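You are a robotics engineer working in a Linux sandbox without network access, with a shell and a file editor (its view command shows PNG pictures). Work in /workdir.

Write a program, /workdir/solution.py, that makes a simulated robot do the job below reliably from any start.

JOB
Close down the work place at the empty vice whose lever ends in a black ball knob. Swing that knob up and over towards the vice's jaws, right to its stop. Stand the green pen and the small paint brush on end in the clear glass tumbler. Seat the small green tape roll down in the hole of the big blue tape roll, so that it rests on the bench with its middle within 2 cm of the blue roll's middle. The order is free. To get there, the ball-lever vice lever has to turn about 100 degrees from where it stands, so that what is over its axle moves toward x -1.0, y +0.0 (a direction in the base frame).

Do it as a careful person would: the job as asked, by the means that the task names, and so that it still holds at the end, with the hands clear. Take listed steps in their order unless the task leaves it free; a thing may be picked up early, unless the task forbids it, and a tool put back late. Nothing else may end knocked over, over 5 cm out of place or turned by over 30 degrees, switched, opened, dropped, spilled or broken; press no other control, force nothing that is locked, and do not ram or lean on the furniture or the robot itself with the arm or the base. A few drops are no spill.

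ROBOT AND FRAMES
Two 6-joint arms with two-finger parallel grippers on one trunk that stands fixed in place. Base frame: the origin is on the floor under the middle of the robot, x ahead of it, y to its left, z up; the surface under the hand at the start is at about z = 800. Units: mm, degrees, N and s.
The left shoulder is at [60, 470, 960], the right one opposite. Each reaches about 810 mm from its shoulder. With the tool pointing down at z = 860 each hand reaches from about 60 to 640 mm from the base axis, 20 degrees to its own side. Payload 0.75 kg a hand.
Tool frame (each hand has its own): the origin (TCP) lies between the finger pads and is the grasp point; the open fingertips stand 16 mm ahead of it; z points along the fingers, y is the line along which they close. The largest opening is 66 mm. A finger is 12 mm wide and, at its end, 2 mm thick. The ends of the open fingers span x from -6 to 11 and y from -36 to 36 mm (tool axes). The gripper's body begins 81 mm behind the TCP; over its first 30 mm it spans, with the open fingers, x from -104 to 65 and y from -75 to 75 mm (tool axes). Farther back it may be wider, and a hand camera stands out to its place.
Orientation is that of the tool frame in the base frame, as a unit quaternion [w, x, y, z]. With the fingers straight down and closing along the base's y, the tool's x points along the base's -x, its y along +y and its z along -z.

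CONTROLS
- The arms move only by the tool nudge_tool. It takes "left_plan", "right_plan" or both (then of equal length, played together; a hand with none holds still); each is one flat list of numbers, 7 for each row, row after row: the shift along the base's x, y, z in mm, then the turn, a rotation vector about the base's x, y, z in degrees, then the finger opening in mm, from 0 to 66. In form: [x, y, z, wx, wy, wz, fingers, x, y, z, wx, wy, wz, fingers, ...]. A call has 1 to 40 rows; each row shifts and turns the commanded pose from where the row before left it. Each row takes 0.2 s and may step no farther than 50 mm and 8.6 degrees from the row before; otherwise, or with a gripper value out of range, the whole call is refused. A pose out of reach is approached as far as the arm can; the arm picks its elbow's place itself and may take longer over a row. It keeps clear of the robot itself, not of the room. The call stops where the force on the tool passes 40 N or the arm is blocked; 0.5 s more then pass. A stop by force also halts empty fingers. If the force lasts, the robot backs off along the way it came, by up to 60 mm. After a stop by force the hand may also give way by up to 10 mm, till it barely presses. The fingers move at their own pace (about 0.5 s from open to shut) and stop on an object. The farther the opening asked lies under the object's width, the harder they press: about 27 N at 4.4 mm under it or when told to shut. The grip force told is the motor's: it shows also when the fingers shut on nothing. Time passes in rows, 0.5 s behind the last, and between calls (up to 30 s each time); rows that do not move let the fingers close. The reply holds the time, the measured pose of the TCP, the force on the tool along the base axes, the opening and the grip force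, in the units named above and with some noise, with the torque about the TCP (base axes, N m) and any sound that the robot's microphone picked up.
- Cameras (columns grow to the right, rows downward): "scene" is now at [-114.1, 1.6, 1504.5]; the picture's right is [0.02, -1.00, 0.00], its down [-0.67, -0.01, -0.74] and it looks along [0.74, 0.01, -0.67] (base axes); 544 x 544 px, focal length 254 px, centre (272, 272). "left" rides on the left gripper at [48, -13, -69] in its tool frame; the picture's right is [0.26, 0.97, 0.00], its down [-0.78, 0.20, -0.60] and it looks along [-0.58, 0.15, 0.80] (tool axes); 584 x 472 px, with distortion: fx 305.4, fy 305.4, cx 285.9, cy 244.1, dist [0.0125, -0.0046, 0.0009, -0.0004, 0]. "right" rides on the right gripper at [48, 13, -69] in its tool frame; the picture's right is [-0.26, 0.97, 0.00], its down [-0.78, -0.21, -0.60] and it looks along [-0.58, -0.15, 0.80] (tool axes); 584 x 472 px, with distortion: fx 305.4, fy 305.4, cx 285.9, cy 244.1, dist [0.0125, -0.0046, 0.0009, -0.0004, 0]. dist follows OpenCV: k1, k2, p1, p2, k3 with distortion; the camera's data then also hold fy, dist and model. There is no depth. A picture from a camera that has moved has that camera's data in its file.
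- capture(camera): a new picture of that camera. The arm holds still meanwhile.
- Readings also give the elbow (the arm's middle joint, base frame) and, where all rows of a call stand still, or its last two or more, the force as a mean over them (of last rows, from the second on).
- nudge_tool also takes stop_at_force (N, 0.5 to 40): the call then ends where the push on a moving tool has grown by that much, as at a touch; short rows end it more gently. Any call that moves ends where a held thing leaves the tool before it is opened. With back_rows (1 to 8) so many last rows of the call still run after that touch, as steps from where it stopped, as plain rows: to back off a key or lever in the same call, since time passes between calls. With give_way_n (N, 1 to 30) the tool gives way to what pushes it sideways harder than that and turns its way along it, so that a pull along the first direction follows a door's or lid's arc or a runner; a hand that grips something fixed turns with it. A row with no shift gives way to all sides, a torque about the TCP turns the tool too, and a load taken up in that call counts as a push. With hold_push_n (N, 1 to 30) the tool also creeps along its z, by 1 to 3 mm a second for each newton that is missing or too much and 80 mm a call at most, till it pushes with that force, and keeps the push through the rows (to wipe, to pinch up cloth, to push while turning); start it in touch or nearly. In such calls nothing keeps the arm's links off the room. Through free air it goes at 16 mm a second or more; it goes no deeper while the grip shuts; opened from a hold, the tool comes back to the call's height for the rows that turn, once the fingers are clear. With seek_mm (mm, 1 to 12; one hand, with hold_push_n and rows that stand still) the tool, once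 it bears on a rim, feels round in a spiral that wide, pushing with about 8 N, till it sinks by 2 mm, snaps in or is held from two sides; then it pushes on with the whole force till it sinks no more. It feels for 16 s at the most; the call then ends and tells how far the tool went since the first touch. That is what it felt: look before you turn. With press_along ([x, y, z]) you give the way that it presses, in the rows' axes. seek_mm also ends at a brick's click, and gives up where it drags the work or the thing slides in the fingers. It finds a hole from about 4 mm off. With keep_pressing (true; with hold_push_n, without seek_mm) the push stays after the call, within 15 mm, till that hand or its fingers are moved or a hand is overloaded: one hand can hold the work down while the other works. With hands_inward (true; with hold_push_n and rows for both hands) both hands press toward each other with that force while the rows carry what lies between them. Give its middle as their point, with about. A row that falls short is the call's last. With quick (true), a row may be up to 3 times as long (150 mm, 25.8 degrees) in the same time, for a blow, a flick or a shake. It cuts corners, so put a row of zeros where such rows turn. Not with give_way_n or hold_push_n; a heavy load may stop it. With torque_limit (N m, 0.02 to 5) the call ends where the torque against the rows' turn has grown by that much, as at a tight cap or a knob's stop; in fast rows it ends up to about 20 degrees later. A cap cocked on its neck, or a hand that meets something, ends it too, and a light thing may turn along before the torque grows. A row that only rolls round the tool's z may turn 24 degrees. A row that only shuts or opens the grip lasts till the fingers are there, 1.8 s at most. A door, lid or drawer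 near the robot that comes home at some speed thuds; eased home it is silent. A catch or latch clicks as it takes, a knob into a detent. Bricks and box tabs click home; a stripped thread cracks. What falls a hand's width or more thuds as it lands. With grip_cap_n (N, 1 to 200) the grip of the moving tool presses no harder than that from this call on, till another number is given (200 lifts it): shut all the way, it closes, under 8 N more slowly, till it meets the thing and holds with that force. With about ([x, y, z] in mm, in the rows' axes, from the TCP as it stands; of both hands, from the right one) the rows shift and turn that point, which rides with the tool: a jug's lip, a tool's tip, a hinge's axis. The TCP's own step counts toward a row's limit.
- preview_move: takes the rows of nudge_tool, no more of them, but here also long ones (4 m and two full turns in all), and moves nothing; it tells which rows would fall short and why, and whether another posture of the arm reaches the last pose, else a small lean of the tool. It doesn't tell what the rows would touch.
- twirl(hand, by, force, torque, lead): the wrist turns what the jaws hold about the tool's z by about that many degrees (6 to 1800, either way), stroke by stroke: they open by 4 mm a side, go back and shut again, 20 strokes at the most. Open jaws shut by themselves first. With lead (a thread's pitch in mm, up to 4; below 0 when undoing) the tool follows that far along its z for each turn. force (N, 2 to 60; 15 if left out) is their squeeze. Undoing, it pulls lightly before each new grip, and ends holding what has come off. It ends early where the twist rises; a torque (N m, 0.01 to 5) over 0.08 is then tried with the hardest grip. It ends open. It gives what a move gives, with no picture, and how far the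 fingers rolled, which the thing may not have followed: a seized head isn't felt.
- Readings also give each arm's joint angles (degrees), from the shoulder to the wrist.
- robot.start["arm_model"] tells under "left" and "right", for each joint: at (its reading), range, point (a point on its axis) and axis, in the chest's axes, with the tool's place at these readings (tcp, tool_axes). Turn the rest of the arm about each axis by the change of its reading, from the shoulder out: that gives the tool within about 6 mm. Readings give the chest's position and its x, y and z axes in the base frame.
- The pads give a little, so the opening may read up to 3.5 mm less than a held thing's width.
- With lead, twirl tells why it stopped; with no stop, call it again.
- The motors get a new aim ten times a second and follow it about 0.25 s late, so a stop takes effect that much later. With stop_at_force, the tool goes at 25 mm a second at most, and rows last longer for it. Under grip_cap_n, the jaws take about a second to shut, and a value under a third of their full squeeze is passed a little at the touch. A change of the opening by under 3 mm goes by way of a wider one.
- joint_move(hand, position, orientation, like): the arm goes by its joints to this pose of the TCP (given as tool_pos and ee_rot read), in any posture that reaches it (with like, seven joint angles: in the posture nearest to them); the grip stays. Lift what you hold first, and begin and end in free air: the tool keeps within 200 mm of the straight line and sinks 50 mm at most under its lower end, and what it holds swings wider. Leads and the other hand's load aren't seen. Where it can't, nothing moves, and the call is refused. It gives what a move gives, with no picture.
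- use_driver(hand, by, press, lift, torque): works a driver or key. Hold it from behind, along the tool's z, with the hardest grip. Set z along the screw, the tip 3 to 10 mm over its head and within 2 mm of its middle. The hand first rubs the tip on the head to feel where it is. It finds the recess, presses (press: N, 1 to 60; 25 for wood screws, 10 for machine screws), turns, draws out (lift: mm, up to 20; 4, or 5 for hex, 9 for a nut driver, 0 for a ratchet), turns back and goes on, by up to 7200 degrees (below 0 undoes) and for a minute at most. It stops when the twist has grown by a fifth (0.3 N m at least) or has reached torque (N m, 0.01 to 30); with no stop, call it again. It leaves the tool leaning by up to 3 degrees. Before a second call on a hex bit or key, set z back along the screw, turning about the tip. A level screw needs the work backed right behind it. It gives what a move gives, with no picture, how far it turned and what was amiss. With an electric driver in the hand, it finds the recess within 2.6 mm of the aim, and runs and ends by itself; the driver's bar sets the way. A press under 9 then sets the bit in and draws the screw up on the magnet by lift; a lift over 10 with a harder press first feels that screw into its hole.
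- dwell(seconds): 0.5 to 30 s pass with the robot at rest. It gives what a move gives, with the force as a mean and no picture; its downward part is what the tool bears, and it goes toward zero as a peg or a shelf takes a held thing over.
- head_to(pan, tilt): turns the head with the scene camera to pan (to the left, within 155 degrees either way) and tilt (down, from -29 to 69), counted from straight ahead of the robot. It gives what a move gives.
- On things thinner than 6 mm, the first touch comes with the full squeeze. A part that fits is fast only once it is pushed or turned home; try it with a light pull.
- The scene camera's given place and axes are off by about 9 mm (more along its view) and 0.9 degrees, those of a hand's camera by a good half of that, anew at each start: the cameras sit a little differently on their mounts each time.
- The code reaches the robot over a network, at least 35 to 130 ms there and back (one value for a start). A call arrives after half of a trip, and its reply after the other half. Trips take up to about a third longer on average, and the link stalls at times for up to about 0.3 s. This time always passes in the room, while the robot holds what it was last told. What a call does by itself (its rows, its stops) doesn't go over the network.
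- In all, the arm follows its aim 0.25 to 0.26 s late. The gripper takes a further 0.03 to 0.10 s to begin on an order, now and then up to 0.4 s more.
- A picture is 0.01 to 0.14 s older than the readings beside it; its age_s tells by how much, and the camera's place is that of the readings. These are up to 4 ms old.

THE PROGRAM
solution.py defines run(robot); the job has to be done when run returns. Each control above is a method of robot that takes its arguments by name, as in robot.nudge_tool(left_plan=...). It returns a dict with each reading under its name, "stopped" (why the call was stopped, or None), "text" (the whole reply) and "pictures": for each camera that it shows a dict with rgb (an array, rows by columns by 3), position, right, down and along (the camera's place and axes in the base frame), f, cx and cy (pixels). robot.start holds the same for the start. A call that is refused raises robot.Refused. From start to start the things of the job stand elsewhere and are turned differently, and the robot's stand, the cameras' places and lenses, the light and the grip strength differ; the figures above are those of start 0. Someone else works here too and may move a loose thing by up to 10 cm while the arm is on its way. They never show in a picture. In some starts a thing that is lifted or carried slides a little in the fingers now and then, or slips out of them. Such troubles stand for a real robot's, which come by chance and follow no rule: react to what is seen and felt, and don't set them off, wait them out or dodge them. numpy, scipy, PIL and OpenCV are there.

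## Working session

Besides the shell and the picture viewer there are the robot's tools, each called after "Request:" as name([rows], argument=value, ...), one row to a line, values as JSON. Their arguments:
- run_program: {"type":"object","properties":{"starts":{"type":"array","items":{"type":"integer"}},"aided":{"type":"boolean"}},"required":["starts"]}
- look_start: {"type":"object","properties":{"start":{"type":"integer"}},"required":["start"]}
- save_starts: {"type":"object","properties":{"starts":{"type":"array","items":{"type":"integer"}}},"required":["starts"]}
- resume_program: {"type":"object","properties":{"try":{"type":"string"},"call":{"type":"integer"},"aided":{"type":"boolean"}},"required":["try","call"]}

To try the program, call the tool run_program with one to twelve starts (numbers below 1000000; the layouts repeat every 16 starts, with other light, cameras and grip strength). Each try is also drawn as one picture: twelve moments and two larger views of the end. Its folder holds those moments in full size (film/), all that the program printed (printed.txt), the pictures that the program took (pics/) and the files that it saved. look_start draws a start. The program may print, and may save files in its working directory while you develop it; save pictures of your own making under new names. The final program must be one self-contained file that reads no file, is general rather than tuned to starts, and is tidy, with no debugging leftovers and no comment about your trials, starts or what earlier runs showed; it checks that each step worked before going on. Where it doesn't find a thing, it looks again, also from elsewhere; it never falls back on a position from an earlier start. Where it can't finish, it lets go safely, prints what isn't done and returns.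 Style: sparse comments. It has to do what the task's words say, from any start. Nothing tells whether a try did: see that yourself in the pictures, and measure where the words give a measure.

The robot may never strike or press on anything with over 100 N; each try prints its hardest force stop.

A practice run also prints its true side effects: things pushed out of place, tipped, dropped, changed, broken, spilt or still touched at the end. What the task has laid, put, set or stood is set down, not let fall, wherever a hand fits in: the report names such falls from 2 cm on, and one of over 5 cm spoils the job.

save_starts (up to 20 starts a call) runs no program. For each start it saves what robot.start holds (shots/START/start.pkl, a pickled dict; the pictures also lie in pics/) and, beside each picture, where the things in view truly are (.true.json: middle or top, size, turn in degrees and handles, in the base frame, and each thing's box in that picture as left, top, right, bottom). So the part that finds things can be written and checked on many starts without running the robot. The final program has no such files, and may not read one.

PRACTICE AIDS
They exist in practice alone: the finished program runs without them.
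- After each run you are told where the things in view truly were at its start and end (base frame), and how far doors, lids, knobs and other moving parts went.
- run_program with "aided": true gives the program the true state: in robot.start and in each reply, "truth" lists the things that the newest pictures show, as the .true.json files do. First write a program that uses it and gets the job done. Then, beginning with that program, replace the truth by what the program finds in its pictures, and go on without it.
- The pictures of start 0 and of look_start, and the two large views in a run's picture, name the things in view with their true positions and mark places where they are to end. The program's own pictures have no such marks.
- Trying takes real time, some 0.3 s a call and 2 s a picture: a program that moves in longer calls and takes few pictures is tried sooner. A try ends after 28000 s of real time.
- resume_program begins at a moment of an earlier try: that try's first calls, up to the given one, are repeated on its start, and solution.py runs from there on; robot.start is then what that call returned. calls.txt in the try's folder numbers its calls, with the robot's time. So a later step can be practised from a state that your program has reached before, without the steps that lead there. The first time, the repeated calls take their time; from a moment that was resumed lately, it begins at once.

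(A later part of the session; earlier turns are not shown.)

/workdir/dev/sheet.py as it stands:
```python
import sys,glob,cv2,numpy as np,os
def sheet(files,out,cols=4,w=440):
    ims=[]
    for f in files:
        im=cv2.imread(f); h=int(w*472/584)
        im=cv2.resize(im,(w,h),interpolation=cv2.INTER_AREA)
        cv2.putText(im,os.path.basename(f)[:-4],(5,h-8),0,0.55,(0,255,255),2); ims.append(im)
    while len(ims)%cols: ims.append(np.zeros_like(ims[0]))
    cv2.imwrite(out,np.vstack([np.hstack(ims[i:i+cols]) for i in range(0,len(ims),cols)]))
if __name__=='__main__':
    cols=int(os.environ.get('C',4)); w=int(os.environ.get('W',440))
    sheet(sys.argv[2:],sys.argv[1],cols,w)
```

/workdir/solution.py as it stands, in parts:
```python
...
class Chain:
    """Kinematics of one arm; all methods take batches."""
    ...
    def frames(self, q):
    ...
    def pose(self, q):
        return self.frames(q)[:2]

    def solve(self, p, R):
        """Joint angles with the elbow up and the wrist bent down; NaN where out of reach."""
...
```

Request:
run_program(starts=[1,2,3,4,5,6,7,8,9,10,11,12])

```text
start 1: the program ran to its end; ended at 82 s after 55 calls; force stops 0; side effects: none; picture: runs/006_start1/film.png
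truly, at the start (base frame, mm): ball-lever vice lever middle [620.0, 113.0, 924.0], turned to 100.0 degrees (shut 0.0, open 100.0); green pen middle [414.0, -138.0, 804.0], turned -136.0 degrees; tumbler middle [295.0, -107.0, 846.0], turned 64.0 degrees; paint brush middle [357.0, -306.0, 806.0], turned 27.0 degrees; insulating tape middle [300.0, 316.0, 809.0], turned 7.0 degrees; ball-lever vice jaw middle [433.0, 113.0, 879.0], slid to -12.0 (shut -14.0, open 2.0); masking tape middle [283.0, 203.0, 812.0], turned -180.0 degrees; insulation slip middle [394.0, 165.0, 800.0], turned 170.0 degrees; wound stator middle [478.0, 408.0, 898.0], turned -179.0 degrees; wound stator middle [522.0, 409.0, 935.0], turned 91.0 degrees; wound stator middle [566.0, 408.0, 972.0], turned -90.0 degrees; wound stator middle [434.0, 409.0, 861.0], turned 179.0 degrees; wound stator middle [390.0, 408.0, 824.0], turned -89.0 degrees; wound stator middle [522.0, 409.0, 861.0], turned 178.0 degrees; wound stator middle [566.0, 407.0, 898.0], turned 90.0 degrees; insulation slip middle [509.0, -36.0, 800.0], turned 160.0 degrees
truly, at the end (base frame, mm): ball-lever vice lever middle [620.0, 113.0, 924.0], turned to 100.0 degrees (shut 0.0, open 100.0); green pen middle [414.0, -138.0, 804.0], turned -136.0 degrees; tumbler middle [295.0, -107.0, 846.0], turned 64.0 degrees; paint brush middle [357.0, -306.0, 806.0], turned 27.0 degrees; insulating tape middle [300.0, 316.0, 809.0], turned 7.0 degrees; slotted stator middle [391.0, -610.0, 908.0], turned -117.0 degrees; wound stator middle [471.0, 500.0, 898.0], turned -88.0 degrees; wound stator middle [514.0, 500.0, 935.0], turned 179.0 degrees; wound stator middle [427.0, 499.0, 861.0], turned -91.0 degrees; wound stator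 middle [478.0, 408.0, 898.0], turned -179.0 degrees; wound stator middle [434.0, 409.0, 861.0], turned 179.0 degrees; wound stator middle [522.0, 409.0, 935.0], turned 91.0 degrees; wound stator middle [558.0, 500.0, 972.0], turned -92.0 degrees; wound stator middle [383.0, 500.0, 824.0], turned -90.0 degrees; wound stator middle [390.0, 408.0, 824.0], turned -89.0 degrees; wound stator middle [566.0, 408.0, 972.0], turned -90.0 degrees
truly, parts that move: ball-lever vice lever turns from 0 (shut) to 100 (open) degrees: 100 at the start, 100 to 100 on the way, 100 at the end; ball-lever vice jaw slides from -14 (shut) to 2 (open) mm: -12 at the start, -12 to -12 on the way, -12 at the end
135.16344571113586

start 2: the program ran to its end; ended at 82 s after 55 calls; force stops 0; side effects: none; picture: runs/006_start2/film.png
truly, at the start (base frame, mm): ball-lever vice lever middle [620.0, -87.0, 924.0], turned to 100.0 degrees (shut 0.0, open 100.0); green pen middle [403.0, -250.0, 804.0], turned 102.0 degrees; tumbler middle [241.0, -240.0, 846.0], turned 91.0 degrees; paint brush middle [414.0, -374.0, 806.0], turned 171.0 degrees; insulating tape middle [261.0, 201.0, 809.0], turned 39.0 degrees; bare core middle [512.0, 536.0, 908.0], turned -167.0 degrees; ball-lever vice jaw middle [432.0, -87.0, 879.0], slid to -12.0 (shut -14.0, open 2.0); bare core middle [524.0, 439.0, 908.0], turned -104.0 degrees; wound stator middle [514.0, 300.0, 935.0], turned 179.0 degrees; wound stator middle [471.0, 300.0, 898.0], turned -88.0 degrees; bare core middle [512.0, 537.0, 877.0], turned -110.0 degrees; bare core middle [522.0, 437.0, 877.0], turned -170.0 degrees; wound stator middle [558.0, 300.0, 972.0], turned -92.0 degrees; wound stator middle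 [427.0, 299.0, 861.0], turned -91.0 degrees; slot tamper middle [388.0, 519.0, 802.0], turned -90.0 degrees; bare core middle [602.0, 520.0, 939.0], turned -115.0 degrees
truly, at the end (base frame, mm): ball-lever vice lever middle [620.0, -87.0, 924.0], turned to 100.0 degrees (shut 0.0, open 100.0); green pen middle [403.0, -250.0, 804.0], turned 102.0 degrees; tumbler middle [241.0, -240.0, 846.0], turned 91.0 degrees; paint brush middle [414.0, -374.0, 806.0], turned 171.0 degrees; insulating tape middle [261.0, 201.0, 809.0], turned 39.0 degrees; bare core middle [512.0, 536.0, 908.0], turned -167.0 degrees; bare core middle [524.0, 439.0, 908.0], turned -104.0 degrees; slot tamper middle [388.0, 519.0, 802.0], turned -90.0 degrees; wound stator middle [471.0, 300.0, 898.0], turned -88.0 degrees; bare core middle [512.0, 537.0, 877.0], turned -110.0 degrees; wound stator middle [514.0, 300.0, 935.0], turned 179.0 degrees; wound stator middle [427.0, 299.0, 861.0], turned -91.0 degrees; bare core middle [522.0, 437.0, 877.0], turned -170.0 degrees; wound stator middle [558.0, 300.0, 972.0], turned -92.0 degrees; wound stator middle [383.0, 299.0, 824.0], turned -90.0 degrees; insulation slip middle [411.0, 386.0, 800.0], turned -155.0 degrees
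truly, parts that move: ball-lever vice lever turns from 0 (shut) to 100 (open) degrees: 100 at the start, 100 to 100 on the way, 100 at the end; ball-lever vice jaw slides from -14 (shut) to 2 (open) mm: -12 at the start, -12 to -12 on the way, -12 at the end
135.38490200042725

start 3: the program ran to its end; ended at 83 s after 55 calls; force stops 0; side effects: none; picture: runs/006_start3/film.png
truly, at the start (base frame, mm): ball-lever vice lever middle [620.0, 113.0, 924.0], turned to 100.0 degrees (shut 0.0, open 100.0); green pen middle [419.0, -120.0, 804.0], turned 29.0 degrees; tumbler middle [294.0, -99.0, 846.0], turned 12.0 degrees; paint brush middle [271.0, -269.0, 806.0], turned 73.0 degrees; insulating tape middle [254.0, 438.0, 809.0], turned -168.0 degrees; ball-lever vice jaw middle [433.0, 113.0, 879.0], slid to -12.0 (shut -14.0, open 2.0); masking tape middle [261.0, 236.0, 812.0], turned 180.0 degrees; insulation slip middle [394.0, 165.0, 800.0], turned 170.0 degrees; wound stator middle [478.0, 408.0, 898.0], turned -179.0 degrees; wound stator middle [522.0, 409.0, 935.0], turned 91.0 degrees; wound stator middle [434.0, 409.0, 861.0], turned 179.0 degrees; wound stator middle [566.0, 408.0, 972.0], turned -90.0 degrees; wound stator middle [390.0, 408.0, 824.0], turned -89.0 degrees; wound stator middle [522.0, 409.0, 861.0], turned 178.0 degrees; wound stator middle [566.0, 407.0, 898.0], turned 90.0 degrees; wound stator middle [478.0, 407.0, 824.0], turned 179.0 degrees
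truly, at the end (base frame, mm): ball-lever vice lever middle [620.0, 113.0, 924.0], turned to 100.0 degrees (shut 0.0, open 100.0); green pen middle [419.0, -120.0, 804.0], turned 29.0 degrees; tumbler middle [294.0, -99.0, 846.0], turned 12.0 degrees; paint brush middle [271.0, -269.0, 806.0], turned 73.0 degrees; insulating tape middle [254.0, 438.0, 809.0], turned -168.0 degrees; slotted stator middle [391.0, -610.0, 908.0], turned -117.0 degrees; wound stator middle [471.0, 500.0, 898.0], turned -88.0 degrees; wound stator middle [514.0, 500.0, 935.0], turned 179.0 degrees; wound stator middle [427.0, 499.0, 861.0], turned -91.0 degrees; wound stator middle [478.0, 408.0, 898.0], turned -179.0 degrees; wound stator middle [434.0, 409.0, 861.0], turned 179.0 degrees; wound stator middle [522.0, 409.0, 935.0], turned 91.0 degrees; wound stator middle [558.0, 500.0, 972.0], turned -92.0 degrees; wound stator middle [383.0, 500.0, 824.0], turned -90.0 degrees; wound stator middle [390.0, 408.0, 824.0], turned -89.0 degrees; wound stator middle [566.0, 408.0, 972.0], turned -90.0 degrees
truly, parts that move: ball-lever vice lever turns from 0 (shut) to 100 (open) degrees: 100 at the start, 100 to 100 on the way, 100 at the end; ball-lever vice jaw slides from -14 (shut) to 2 (open) mm: -12 at the start, -12 to -12 on the way, -12 at the end
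138.09341597557068

start 4: the program ran to its end; ended at 79 s after 55 calls; force stops 0; side effects: none; picture: runs/006_start4/film.png
truly, at the start (base frame, mm): ball-lever vice lever middle [620.0, 113.0, 924.0], turned to 100.0 degrees (shut 0.0, open 100.0); green pen middle [443.0, -132.0, 804.0], turned 45.0 degrees; tumbler middle [312.0, -7.0, 846.0], turned 59.0 degrees; paint brush middle [263.0, -316.0, 806.0], turned -90.0 degrees; insulating tape middle [261.0, 397.0, 809.0], turned 166.0 degrees; slotted stator middle [391.0, -610.0, 908.0], turned -117.0 degrees; ball-lever vice jaw middle [433.0, 113.0, 879.0], slid to -12.0 (shut -14.0, open 2.0); slotted stator middle [395.0, -610.0, 836.0], turned -170.0 degrees; insulation slip middle [394.0, 165.0, 800.0], turned 170.0 degrees; masking tape middle [425.0, 253.0, 812.0], turned -180.0 degrees; wound stator middle [522.0, 409.0, 935.0], turned 91.0 degrees; wound stator middle [478.0, 408.0, 898.0], turned -179.0 degrees; wound stator middle [566.0, 408.0, 972.0], turned -90.0 degrees; wound stator middle [434.0, 409.0, 861.0], turned 179.0 degrees; wound stator middle [390.0, 408.0, 824.0], turned -89.0 degrees; wound stator middle [566.0, 407.0, 898.0], turned 90.0 degrees
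truly, at the end (base frame, mm): ball-lever vice lever middle [620.0, 113.0, 924.0], turned to 100.0 degrees (shut 0.0, open 100.0); green pen middle [443.0, -132.0, 804.0], turned 45.0 degrees; tumbler middle [312.0, -7.0, 846.0], turned 59.0 degrees; paint brush middle [263.0, -316.0, 806.0], turned -90.0 degrees; insulating tape middle [261.0, 397.0, 809.0], turned 166.0 degrees; slotted stator middle [391.0, -610.0, 908.0], turned -117.0 degrees; wound stator middle [471.0, 500.0, 898.0], turned -88.0 degrees; wound stator middle [514.0, 500.0, 935.0], turned 179.0 degrees; wound stator middle [427.0, 499.0, 861.0], turned -91.0 degrees; wound stator middle [478.0, 408.0, 898.0], turned -179.0 degrees; wound stator middle [434.0, 409.0, 861.0], turned 179.0 degrees; wound stator middle [522.0, 409.0, 935.0], turned 91.0 degrees; wound stator middle [558.0, 500.0, 972.0], turned -92.0 degrees; wound stator middle [383.0, 500.0, 824.0], turned -90.0 degrees; wound stator middle [390.0, 408.0, 824.0], turned -89.0 degrees; wound stator middle [566.0, 408.0, 972.0], turned -90.0 degrees
truly, parts that move: ball-lever vice lever turns from 0 (shut) to 100 (open) degrees: 100 at the start, 100 to 100 on the way, 100 at the end; ball-lever vice jaw slides from -14 (shut) to 2 (open) mm: -12 at the start, -12 to -12 on the way, -12 at the end
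127.37927198410034

start 5: the program ran to its end; ended at 83 s after 55 calls; force stops 0; side effects: none; picture: runs/006_start5/film.png
truly, at the start (base frame, mm): ball-lever vice lever middle [620.0, -87.0, 924.0], turned to 100.0 degrees (shut 0.0, open 100.0); green pen middle [401.0, -229.0, 804.0], turned -71.0 degrees; tumbler middle [278.0, -183.0, 846.0], turned 166.0 degrees; paint brush middle [331.0, -391.0, 806.0], turned 71.0 degrees; insulating tape middle [240.0, 210.0, 809.0], turned -142.0 degrees; bare core middle [511.0, 536.0, 908.0], turned -167.0 degrees; bare core middle [524.0, 439.0, 908.0], turned -104.0 degrees; ball-lever vice jaw middle [433.0, -87.0, 879.0], slid to -12.0 (shut -14.0, open 2.0); wound stator middle [514.0, 300.0, 935.0], turned 179.0 degrees; wound stator middle [471.0, 300.0, 898.0], turned -88.0 degrees; bare core middle [511.0, 537.0, 877.0], turned -110.0 degrees; bare core middle [522.0, 438.0, 877.0], turned -170.0 degrees; wound stator middle [558.0, 300.0, 972.0], turned -92.0 degrees; wound stator middle [427.0, 299.0, 861.0], turned -91.0 degrees; slot tamper middle [387.0, 519.0, 802.0], turned -90.0 degrees; bare core middle [601.0, 520.0, 939.0], turned -115.0 degrees
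truly, at the end (base frame, mm): ball-lever vice lever middle [620.0, -87.0, 924.0], turned to 100.0 degrees (shut 0.0, open 100.0); green pen middle [401.0, -229.0, 804.0], turned -71.0 degrees; tumbler middle [278.0, -183.0, 846.0], turned 166.0 degrees; paint brush middle [331.0, -391.0, 806.0], turned 71.0 degrees; insulating tape middle [240.0, 210.0, 809.0], turned -142.0 degrees; bare core middle [511.0, 536.0, 908.0], turned -167.0 degrees; bare core middle [524.0, 439.0, 908.0], turned -104.0 degrees; slot tamper middle [387.0, 519.0, 802.0], turned -90.0 degrees; bare core middle [511.0, 537.0, 877.0], turned -110.0 degrees; wound stator middle [471.0, 300.0, 898.0], turned -88.0 degrees; wound stator middle [514.0, 300.0, 935.0], turned 179.0 degrees; bare core middle [522.0, 438.0, 877.0], turned -170.0 degrees; wound stator middle [427.0, 299.0, 861.0], turned -91.0 degrees; wound stator middle [558.0, 300.0, 972.0], turned -92.0 degrees; insulation slip middle [411.0, 387.0, 800.0], turned -155.0 degrees; wound stator middle [383.0, 300.0, 824.0], turned -90.0 degrees
truly, parts that move: ball-lever vice lever turns from 0 (shut) to 100 (open) degrees: 100 at the start, 100 to 100 on the way, 100 at the end; ball-lever vice jaw slides from -14 (shut) to 2 (open) mm: -12 at the start, -12 to -12 on the way, -12 at the end
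137.79059052467346

start 6: the program ran to its end; ended at 83 s after 55 calls; force stops 0; side effects: none; picture: runs/006_start6/film.png
truly, at the start (base frame, mm): ball-lever vice lever middle [620.0, 113.0, 924.0], turned to 100.0 degrees (shut 0.0, open 100.0); green pen middle [456.0, -143.0, 804.0], turned -69.0 degrees; tumbler middle [294.0, -15.0, 846.0], turned 39.0 degrees; paint brush middle [296.0, -332.0, 806.0], turned -66.0 degrees; insulating tape middle [249.0, 363.0, 809.0], turned -179.0 degrees; slotted stator middle [391.0, -610.0, 908.0], turned -117.0 degrees; ball-lever vice jaw middle [433.0, 113.0, 879.0], slid to -12.0 (shut -14.0, open 2.0); masking tape middle [343.0, 250.0, 812.0], turned -180.0 degrees; insulation slip middle [394.0, 165.0, 800.0], turned 170.0 degrees; slotted stator middle [395.0, -610.0, 836.0], turned -170.0 degrees; wound stator middle [522.0, 409.0, 935.0], turned 91.0 degrees; wound stator middle [478.0, 408.0, 898.0], turned -179.0 degrees; wound stator middle [566.0, 408.0, 972.0], turned -90.0 degrees; wound stator middle [434.0, 409.0, 861.0], turned 179.0 degrees; wound stator middle [390.0, 408.0, 824.0], turned -89.0 degrees; wound stator middle [522.0, 409.0, 861.0], turned 178.0 degrees
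truly, at the end (base frame, mm): ball-lever vice lever middle [620.0, 113.0, 924.0], turned to 100.0 degrees (shut 0.0, open 100.0); green pen middle [456.0, -143.0, 804.0], turned -69.0 degrees; tumbler middle [294.0, -15.0, 846.0], turned 39.0 degrees; paint brush middle [296.0, -332.0, 806.0], turned -66.0 degrees; insulating tape middle [249.0, 363.0, 809.0], turned -179.0 degrees; slotted stator middle [391.0, -610.0, 908.0], turned -117.0 degrees; wound stator middle [471.0, 500.0, 898.0], turned -88.0 degrees; wound stator middle [514.0, 500.0, 935.0], turned 179.0 degrees; wound stator middle [427.0, 499.0, 861.0], turned -91.0 degrees; wound stator middle [478.0, 408.0, 898.0], turned -179.0 degrees; wound stator middle [434.0, 409.0, 861.0], turned 179.0 degrees; wound stator middle [522.0, 409.0, 935.0], turned 91.0 degrees; wound stator middle [558.0, 500.0, 972.0], turned -92.0 degrees; wound stator middle [383.0, 500.0, 824.0], turned -90.0 degrees; wound stator middle [390.0, 408.0, 824.0], turned -89.0 degrees; slotted stator middle [395.0, -610.0, 836.0], turned -170.0 degrees
truly, parts that move: ball-lever vice lever turns from 0 (shut) to 100 (open) degrees: 100 at the start, 100 to 100 on the way, 100 at the end; ball-lever vice jaw slides from -14 (shut) to 2 (open) mm: -12 at the start, -12 to -12 on the way, -12 at the end
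137.23265767097473

start 7: the program ran to its end; ended at 80 s after 55 calls; force stops 0; side effects: none; picture: runs/006_start7/film.png
truly, at the start (base frame, mm): ball-lever vice lever middle [620.0, 113.0, 924.0], turned to 100.0 degrees (shut 0.0, open 100.0); green pen middle [371.0, -144.0, 804.0], turned -15.0 degrees; tumbler middle [419.0, -40.0, 846.0], turned -33.0 degrees; paint brush middle [285.0, -234.0, 806.0], turned 23.0 degrees; insulating tape middle [257.0, 450.0, 809.0], turned -171.0 degrees; slotted stator middle [391.0, -610.0, 908.0], turned -117.0 degrees; ball-lever vice jaw middle [433.0, 113.0, 879.0], slid to -12.0 (shut -14.0, open 2.0); masking tape middle [329.0, 255.0, 812.0], turned -180.0 degrees; slotted stator middle [395.0, -610.0, 836.0], turned -170.0 degrees; insulation slip middle [394.0, 165.0, 800.0], turned 170.0 degrees; wound stator middle [478.0, 408.0, 898.0], turned -179.0 degrees; wound stator middle [522.0, 409.0, 935.0], turned 91.0 degrees; wound stator middle [434.0, 409.0, 861.0], turned 179.0 degrees; wound stator middle [566.0, 408.0, 972.0], turned -90.0 degrees; wound stator middle [390.0, 408.0, 824.0], turned -89.0 degrees; wound stator middle [522.0, 409.0, 861.0], turned 178.0 degrees
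truly, at the end (base frame, mm): ball-lever vice lever middle [620.0, 113.0, 924.0], turned to 100.0 degrees (shut 0.0, open 100.0); green pen middle [371.0, -144.0, 804.0], turned -15.0 degrees; tumbler middle [419.0, -40.0, 846.0], turned -33.0 degrees; paint brush middle [285.0, -234.0, 806.0], turned 23.0 degrees; insulating tape middle [257.0, 450.0, 809.0], turned -171.0 degrees; slotted stator middle [391.0, -610.0, 908.0], turned -117.0 degrees; wound stator middle [471.0, 500.0, 898.0], turned -88.0 degrees; wound stator middle [514.0, 500.0, 935.0], turned 179.0 degrees; wound stator middle [427.0, 499.0, 861.0], turned -91.0 degrees; wound stator middle [478.0, 408.0, 898.0], turned -179.0 degrees; wound stator middle [434.0, 409.0, 861.0], turned 179.0 degrees; wound stator middle [522.0, 409.0, 935.0], turned 91.0 degrees; wound stator middle [558.0, 500.0, 972.0], turned -92.0 degrees; wound stator middle [383.0, 500.0, 824.0], turned -90.0 degrees; wound stator middle [390.0, 408.0, 824.0], turned -89.0 degrees; slotted stator middle [395.0, -610.0, 836.0], turned -170.0 degrees
truly, parts that move: ball-lever vice lever turns from 0 (shut) to 100 (open) degrees: 100 at the start, 100 to 100 on the way, 100 at the end; ball-lever vice jaw slides from -14 (shut) to 2 (open) mm: -12 at the start, -12 to -12 on the way, -12 at the end
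135.33628368377686

start 8: the program ran to its end; ended at 82 s after 55 calls; force stops 0; side effects: none; picture: runs/006_start8/film.png
truly, at the start (base frame, mm): ball-lever vice lever middle [620.0, 113.0, 924.0], turned to 100.0 degrees (shut 0.0, open 100.0); green pen middle [420.0, -131.0, 804.0], turned -92.0 degrees; tumbler middle [305.0, 39.0, 846.0], turned -109.0 degrees; paint brush middle [323.0, -364.0, 806.0], turned 173.0 degrees; insulating tape middle [247.0, 363.0, 809.0], turned 53.0 degrees; ball-lever vice jaw middle [433.0, 113.0, 879.0], slid to -12.0 (shut -14.0, open 2.0); bare core middle [511.0, 736.0, 908.0], turned -167.0 degrees; slot tamper middle [387.0, 719.0, 802.0], turned -90.0 degrees; bare core middle [524.0, 639.0, 908.0], turned -104.0 degrees; wound stator middle [427.0, 499.0, 861.0], turned -91.0 degrees; wound stator middle [471.0, 500.0, 898.0], turned -88.0 degrees; bare core middle [511.0, 737.0, 877.0], turned -110.0 degrees; wound stator middle [383.0, 500.0, 824.0], turned -90.0 degrees; insulation slip middle [411.0, 587.0, 800.0], turned -155.0 degrees; bare core middle [522.0, 638.0, 877.0], turned -170.0 degrees; wound stator middle [514.0, 500.0, 935.0], turned 179.0 degrees
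truly, at the end (base frame, mm): ball-lever vice lever middle [620.0, 113.0, 924.0], turned to 100.0 degrees (shut 0.0, open 100.0); green pen middle [420.0, -131.0, 804.0], turned -92.0 degrees; tumbler middle [305.0, 39.0, 846.0], turned -109.0 degrees; paint brush middle [323.0, -364.0, 806.0], turned 173.0 degrees; insulating tape middle [247.0, 363.0, 809.0], turned 53.0 degrees; slotted stator middle [391.0, -610.0, 908.0], turned -117.0 degrees; wound stator middle [471.0, 500.0, 898.0], turned -88.0 degrees; wound stator middle [514.0, 500.0, 935.0], turned 179.0 degrees; wound stator middle [427.0, 499.0, 861.0], turned -91.0 degrees; wound stator middle [478.0, 408.0, 898.0], turned -179.0 degrees; wound stator middle [434.0, 409.0, 861.0], turned 179.0 degrees; wound stator middle [522.0, 409.0, 935.0], turned 91.0 degrees; wound stator middle [558.0, 500.0, 972.0], turned -92.0 degrees; wound stator middle [383.0, 500.0, 824.0], turned -90.0 degrees; wound stator middle [390.0, 408.0, 824.0], turned -89.0 degrees; slotted stator middle [395.0, -610.0, 836.0], turned -170.0 degrees
truly, parts that move: ball-lever vice lever turns from 0 (shut) to 100 (open) degrees: 100 at the start, 100 to 100 on the way, 100 at the end; ball-lever vice jaw slides from -14 (shut) to 2 (open) mm: -12 at the start, -12 to -12 on the way, -12 at the end
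138.63064074516296

start 9: the program ran to its end; ended at 80 s after 55 calls; force stops 0; side effects: none; picture: runs/006_start9/film.png
truly, at the start (base frame, mm): ball-lever vice lever middle [620.0, 213.0, 924.0], turned to 100.0 degrees (shut 0.0, open 100.0); green pen middle [351.0, -97.0, 804.0], turned 11.0 degrees; tumbler middle [412.0, 28.0, 846.0], turned 86.0 degrees; paint brush middle [388.0, -240.0, 806.0], turned -61.0 degrees; insulating tape middle [259.0, 446.0, 809.0], turned 97.0 degrees; slotted stator middle [391.0, -510.0, 908.0], turned -117.0 degrees; ball-lever vice jaw middle [433.0, 213.0, 879.0], slid to -12.0 (shut -14.0, open 2.0); slotted stator middle [395.0, -510.0, 836.0], turned -170.0 degrees; insulation slip middle [394.0, 265.0, 800.0], turned 170.0 degrees; masking tape middle [406.0, 349.0, 812.0], turned -180.0 degrees; wound stator middle [478.0, 508.0, 898.0], turned -179.0 degrees; wound stator middle [522.0, 509.0, 935.0], turned 91.0 degrees; wound stator middle [434.0, 509.0, 861.0], turned 179.0 degrees; wound stator middle [566.0, 508.0, 972.0], turned -90.0 degrees
truly, at the end (base frame, mm): ball-lever vice lever middle [620.0, 213.0, 924.0], turned to 100.0 degrees (shut 0.0, open 100.0); green pen middle [351.0, -97.0, 804.0], turned 11.0 degrees; tumbler middle [412.0, 28.0, 846.0], turned 86.0 degrees; paint brush middle [388.0, -240.0, 806.0], turned -61.0 degrees; insulating tape middle [259.0, 446.0, 809.0], turned 97.0 degrees; slotted stator middle [391.0, -510.0, 908.0], turned -117.0 degrees; wound stator middle [478.0, 508.0, 898.0], turned -179.0 degrees; wound stator middle [434.0, 509.0, 861.0], turned 179.0 degrees; slotted stator middle [395.0, -510.0, 836.0], turned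 -170.0 degrees; wound stator middle [522.0, 509.0, 935.0], turned 91.0 degrees; wound stator middle [471.0, 600.0, 898.0], turned -88.0 degrees; wound stator middle [390.0, 508.0, 824.0], turned -89.0 degrees; wound stator middle [566.0, 508.0, 972.0], turned -90.0 degrees; wound stator middle [514.0, 600.0, 935.0], turned 179.0 degrees; wound stator middle [427.0, 599.0, 861.0], turned -91.0 degrees; wound stator middle [558.0, 600.0, 972.0], turned -92.0 degrees
truly, parts that move: ball-lever vice lever turns from 0 (shut) to 100 (open) degrees: 100 at the start, 100 to 100 on the way, 100 at the end; ball-lever vice jaw slides from -14 (shut) to 2 (open) mm: -12 at the start, -12 to -12 on the way, -12 at the end; spray trigger turns from 0 (shut) to 20 (open) degrees: -0 at the start, -0 to -0 on the way, -0 at the end
128.76358938217163

start 10: the program ran to its end; ended at 80 s after 55 calls; force stops 0; side effects: none; picture: runs/006_start10/film.png
truly, at the start (base frame, mm): ball-lever vice lever middle [620.0, -87.0, 924.0], turned to 100.0 degrees (shut 0.0, open 100.0); green pen middle [416.0, -280.0, 804.0], turned 133.0 degrees; tumbler middle [306.0, -276.0, 846.0], turned -8.0 degrees; paint brush middle [305.0, -470.0, 806.0], turned 170.0 degrees; insulating tape middle [242.0, 296.0, 809.0], turned -101.0 degrees; bare core middle [512.0, 536.0, 908.0], turned -167.0 degrees; bare core middle [524.0, 439.0, 908.0], turned -104.0 degrees; ball-lever vice jaw middle [432.0, -87.0, 879.0], slid to -12.0 (shut -14.0, open 2.0); wound stator middle [514.0, 300.0, 935.0], turned 179.0 degrees; wound stator middle [471.0, 300.0, 898.0], turned -88.0 degrees; wound stator middle [558.0, 300.0, 972.0], turned -92.0 degrees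; bare core middle [512.0, 537.0, 877.0], turned -110.0 degrees; bare core middle [522.0, 437.0, 877.0], turned -170.0 degrees; wound stator middle [427.0, 299.0, 861.0], turned -91.0 degrees; wound stator middle [602.0, 299.0, 1009.0], turned -178.0 degrees; slot tamper middle [388.0, 519.0, 802.0], turned -90.0 degrees
truly, at the end (base frame, mm): ball-lever vice lever middle [620.0, -87.0, 924.0], turned to 100.0 degrees (shut 0.0, open 100.0); green pen middle [416.0, -280.0, 804.0], turned 133.0 degrees; tumbler middle [306.0, -276.0, 846.0], turned -8.0 degrees; paint brush middle [305.0, -470.0, 806.0], turned 170.0 degrees; insulating tape middle [242.0, 296.0, 809.0], turned -101.0 degrees; bare core middle [512.0, 536.0, 908.0], turned -167.0 degrees; bare core middle [524.0, 439.0, 908.0], turned -104.0 degrees; slot tamper middle [388.0, 519.0, 802.0], turned -90.0 degrees; wound stator middle [471.0, 300.0, 898.0], turned -88.0 degrees; bare core middle [512.0, 537.0, 877.0], turned -110.0 degrees; wound stator middle [514.0, 300.0, 935.0], turned 179.0 degrees; wound stator middle [427.0, 299.0, 861.0], turned -91.0 degrees; bare core middle [522.0, 437.0, 877.0], turned -170.0 degrees; wound stator middle [558.0, 300.0, 972.0], turned -92.0 degrees; wound stator middle [383.0, 299.0, 824.0], turned -90.0 degrees; insulation slip middle [411.0, 386.0, 800.0], turned -155.0 degrees
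truly, parts that move: ball-lever vice lever turns from 0 (shut) to 100 (open) degrees: 100 at the start, 100 to 100 on the way, 100 at the end; ball-lever vice jaw slides from -14 (shut) to 2 (open) mm: -12 at the start, -12 to -12 on the way, -12 at the end; spray trigger turns from 0 (shut) to 20 (open) degrees: -0 at the start, -0 to -0 on the way, -0 at the end
139.890230178833

start 11: the program ran to its end; ended at 82 s after 55 calls; force stops 0; side effects: none; picture: runs/006_start11/film.png
truly, at the start (base frame, mm): ball-lever vice lever middle [620.0, -87.0, 924.0], turned to 100.0 degrees (shut 0.0, open 100.0); green pen middle [270.0, -371.0, 804.0], turned -4.0 degrees; tumbler middle [336.0, -168.0, 846.0], turned 65.0 degrees; paint brush middle [334.0, -474.0, 806.0], turned 167.0 degrees; insulating tape middle [283.0, 206.0, 809.0], turned -172.0 degrees; bare core middle [512.0, 536.0, 908.0], turned -167.0 degrees; bare core middle [524.0, 439.0, 908.0], turned -104.0 degrees; wound stator middle [514.0, 300.0, 935.0], turned 179.0 degrees; wound stator middle [471.0, 300.0, 898.0], turned -88.0 degrees; bare core middle [512.0, 537.0, 877.0], turned -110.0 degrees; bare core middle [522.0, 437.0, 877.0], turned -170.0 degrees; wound stator middle [558.0, 300.0, 972.0], turned -92.0 degrees; ball-lever vice jaw middle [432.0, -87.0, 879.0], slid to -12.0 (shut -14.0, open 2.0); wound stator middle [427.0, 299.0, 861.0], turned -91.0 degrees; slot tamper middle [388.0, 519.0, 802.0], turned -90.0 degrees; bare core middle [602.0, 520.0, 939.0], turned -115.0 degrees
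truly, at the end (base frame, mm): ball-lever vice lever middle [620.0, -87.0, 924.0], turned to 100.0 degrees (shut 0.0, open 100.0); green pen middle [270.0, -371.0, 804.0], turned -4.0 degrees; tumbler middle [336.0, -168.0, 846.0], turned 65.0 degrees; paint brush middle [334.0, -474.0, 806.0], turned 167.0 degrees; insulating tape middle [283.0, 206.0, 809.0], turned -172.0 degrees; bare core middle [512.0, 536.0, 908.0], turned -167.0 degrees; bare core middle [524.0, 439.0, 908.0], turned -104.0 degrees; slot tamper middle [388.0, 519.0, 802.0], turned -90.0 degrees; bare core middle [512.0, 537.0, 877.0], turned -110.0 degrees; wound stator middle [471.0, 300.0, 898.0], turned -88.0 degrees; wound stator middle [514.0, 300.0, 935.0], turned 179.0 degrees; wound stator middle [427.0, 299.0, 861.0], turned -91.0 degrees; bare core middle [522.0, 437.0, 877.0], turned -170.0 degrees; wound stator middle [558.0, 300.0, 972.0], turned -92.0 degrees; insulation slip middle [411.0, 386.0, 800.0], turned -155.0 degrees; wound stator middle [383.0, 299.0, 824.0], turned -90.0 degrees
truly, parts that move: ball-lever vice lever turns from 0 (shut) to 100 (open) degrees: 100 at the start, 100 to 100 on the way, 100 at the end; ball-lever vice jaw slides from -14 (shut) to 2 (open) mm: -12 at the start, -12 to -12 on the way, -12 at the end
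139.80400204658508

start 12: the program ran to its end; ended at 80 s after 55 calls; force stops 0; side effects: none; picture: runs/006_start12/film.png
truly, at the start (base frame, mm): ball-lever vice lever middle [620.0, -87.0, 924.0], turned to 100.0 degrees (shut 0.0, open 100.0); green pen middle [391.0, -452.0, 804.0], turned 61.0 degrees; tumbler middle [366.0, -154.0, 846.0], turned 136.0 degrees; paint brush middle [280.0, -450.0, 806.0], turned -108.0 degrees; insulating tape middle [283.0, 254.0, 809.0], turned -99.0 degrees; ball-lever vice jaw middle [433.0, -87.0, 879.0], slid to -12.0 (shut -14.0, open 2.0); bare core middle [511.0, 536.0, 908.0], turned -167.0 degrees; bare core middle [524.0, 439.0, 908.0], turned -104.0 degrees; wound stator middle [514.0, 300.0, 935.0], turned 179.0 degrees; wound stator middle [471.0, 300.0, 898.0], turned -88.0 degrees; bare core middle [511.0, 537.0, 877.0], turned -110.0 degrees; bare core middle [522.0, 438.0, 877.0], turned -170.0 degrees; wound stator middle [558.0, 300.0, 972.0], turned -92.0 degrees; wound stator middle [427.0, 299.0, 861.0], turned -91.0 degrees; slot tamper middle [387.0, 519.0, 802.0], turned -90.0 degrees; bare core middle [601.0, 520.0, 939.0], turned -115.0 degrees
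truly, at the end (base frame, mm): ball-lever vice lever middle [620.0, -87.0, 924.0], turned to 100.0 degrees (shut 0.0, open 100.0); green pen middle [391.0, -452.0, 804.0], turned 61.0 degrees; tumbler middle [366.0, -154.0, 846.0], turned 136.0 degrees; paint brush middle [280.0, -450.0, 806.0], turned -108.0 degrees; insulating tape middle [283.0, 254.0, 809.0], turned -99.0 degrees; bare core middle [511.0, 536.0, 908.0], turned -167.0 degrees; bare core middle [524.0, 439.0, 908.0], turned -104.0 degrees; wound stator middle [471.0, 300.0, 898.0], turned -88.0 degrees; slot tamper middle [387.0, 519.0, 802.0], turned -90.0 degrees; bare core middle [511.0, 537.0, 877.0], turned -110.0 degrees; wound stator middle [514.0, 300.0, 935.0], turned 179.0 degrees; wound stator middle [427.0, 299.0, 861.0], turned -91.0 degrees; bare core middle [522.0, 438.0, 877.0], turned -170.0 degrees; wound stator middle [558.0, 300.0, 972.0], turned -92.0 degrees; wound stator middle [383.0, 300.0, 824.0], turned -90.0 degrees; insulation slip middle [411.0, 387.0, 800.0], turned -155.0 degrees
truly, parts that move: ball-lever vice lever turns from 0 (shut) to 100 (open) degrees: 100 at the start, 100 to 100 on the way, 100 at the end; ball-lever vice jaw slides from -14 (shut) to 2 (open) mm: -12 at the start, -12 to -12 on the way, -12 at the end
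131.41555380821228
```

```bash
cd /workdir
cat > dev/fr2.py <<'E'
import pickle,numpy as np
from solution import *
np.set_printoptions(precision=2,suppress=True,linewidth=200)
def load(ch,q):
    p,R,ax,pt=ch.frames(q)
    tau=np.zeros(6)
    for c,m,n in [(pt[2],0.8,2),(pt[4],0.6,3),(p-R[:,2]*110,0.75,6)]:
        tau[:n]+=np.einsum('ij,ij->i',ax[:n],np.cross((c-pt[:n])/1000,[0,0,-9.8*m]))
    return tau
for side in ['left','right']:
  D=[]
  for s in range(1,13):
    d=pickle.load(open(f'runs/006_start{s}/log.pkl','rb')); ch=Chain(d['start']['arm_model'][side],np.array(d['start']['chest position']))
    for m in d['moves'][side][1:]:
        _,aim,q0,q,q1,st=m; D.append(np.r_[s,aim-q,q-q0,load(ch,q),ch.pose(q)[0]-ch.pose(q1)[0]])
        if st: print(st)
  D=np.array(D); print(side,'tcp err rms',D[:,-3:].std(0),D[:,-3:].mean(0))
  for j in range(6):
    u,dq,tau=D[:,1+j],D[:,7+j],D[:,13+j]; ok=abs(dq)>2
    A=np.c_[np.ones(len(u)),tau,np.sign(dq),np.sign(dq)*abs(tau)][ok]
    x=np.linalg.solve(A.T@A+1e-3*np.eye(4),A.T@u[ok]); res=u[ok]-A@x
    per=[np.mean(res[D[ok,0]==s]*np.sign(dq[ok])[D[ok,0]==s]) for s in range(1,13)]; per2=[np.mean(res[D[ok,0]==s]) for s in range(1,13)]
    print(j,x,'tau',tau.min().round(2),tau.max().round(2),'res',res.std().round(3),'band/start sd',np.std(per).round(3),'sag/start sd',np.std(per2).round(3))
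E
python3 dev/fr2.py; python3 dev/sheet.py dev/a.png $(ls runs/006_start8/pics/*left.png | sed -n '2,13p') $(ls runs/006_start8/pics/*right.png | sed -n '2,13p'); C=6 W=320 python3 dev/sheet.py dev/a.png $(ls runs/006_start8/pics/*left.png | sed -n '2,13p') $(ls runs/006_start8/pics/*right.png | sed -n '2,13p')
```

```text
left tcp err rms [0.95 0.91 3.95] [ 0.31 -0.37 -7.84]
0 [-0.    0.    0.15  0.  ] tau 0.0 0.0 res 0.13 band/start sd 0.027 sag/start sd 0.046
1 [-0.07 -0.18  0.49  0.08] tau 1.97 7.98 res 0.156 band/start sd 0.058 sag/start sd 0.06
2 [ 0.47 -0.2   0.61 -0.05] tau 3.76 4.27 res 0.228 band/start sd 0.076 sag/start sd 0.076
3 [-0.   -0.34  0.1   0.72] tau -0.21 0.08 res 0.123 band/start sd 0.035 sag/start sd 0.047
4 [ 0.   -1.1   0.24 -1.15] tau -0.12 0.31 res 0.196 band/start sd 0.033 sag/start sd 0.058
5 [-0.04 -0.07  0.23 -0.16] tau -0.0 0.0 res 0.18 band/start sd 0.056 sag/start sd 0.049
right tcp err rms [0.98 0.92 3.96] [ 0.34  0.33 -7.74]
0 [-0.01  0.    0.14  0.  ] tau 0.0 0.0 res 0.152 band/start sd 0.039 sag/start sd 0.059
1 [-0.1  -0.17  0.55  0.07] tau 1.98 7.99 res 0.146 band/start sd 0.052 sag/start sd 0.038
2 [-1.03  0.18  0.58 -0.05] tau 3.76 4.27 res 0.226 band/start sd 0.085 sag/start sd 0.079
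3 [ 0.   -0.9   0.09  0.33] tau -0.21 0.08 res 0.133 band/start sd 0.043 sag/start sd 0.054
4 [-0.01  0.91  0.16  1.73] tau -0.12 0.31 res 0.196 band/start sd 0.041 sag/start sd 0.062
5 [-0.04  0.21  0.22 -0.09] tau -0.0 0.0 res 0.21 band/start sd 0.058 sag/start sd 0.041
```

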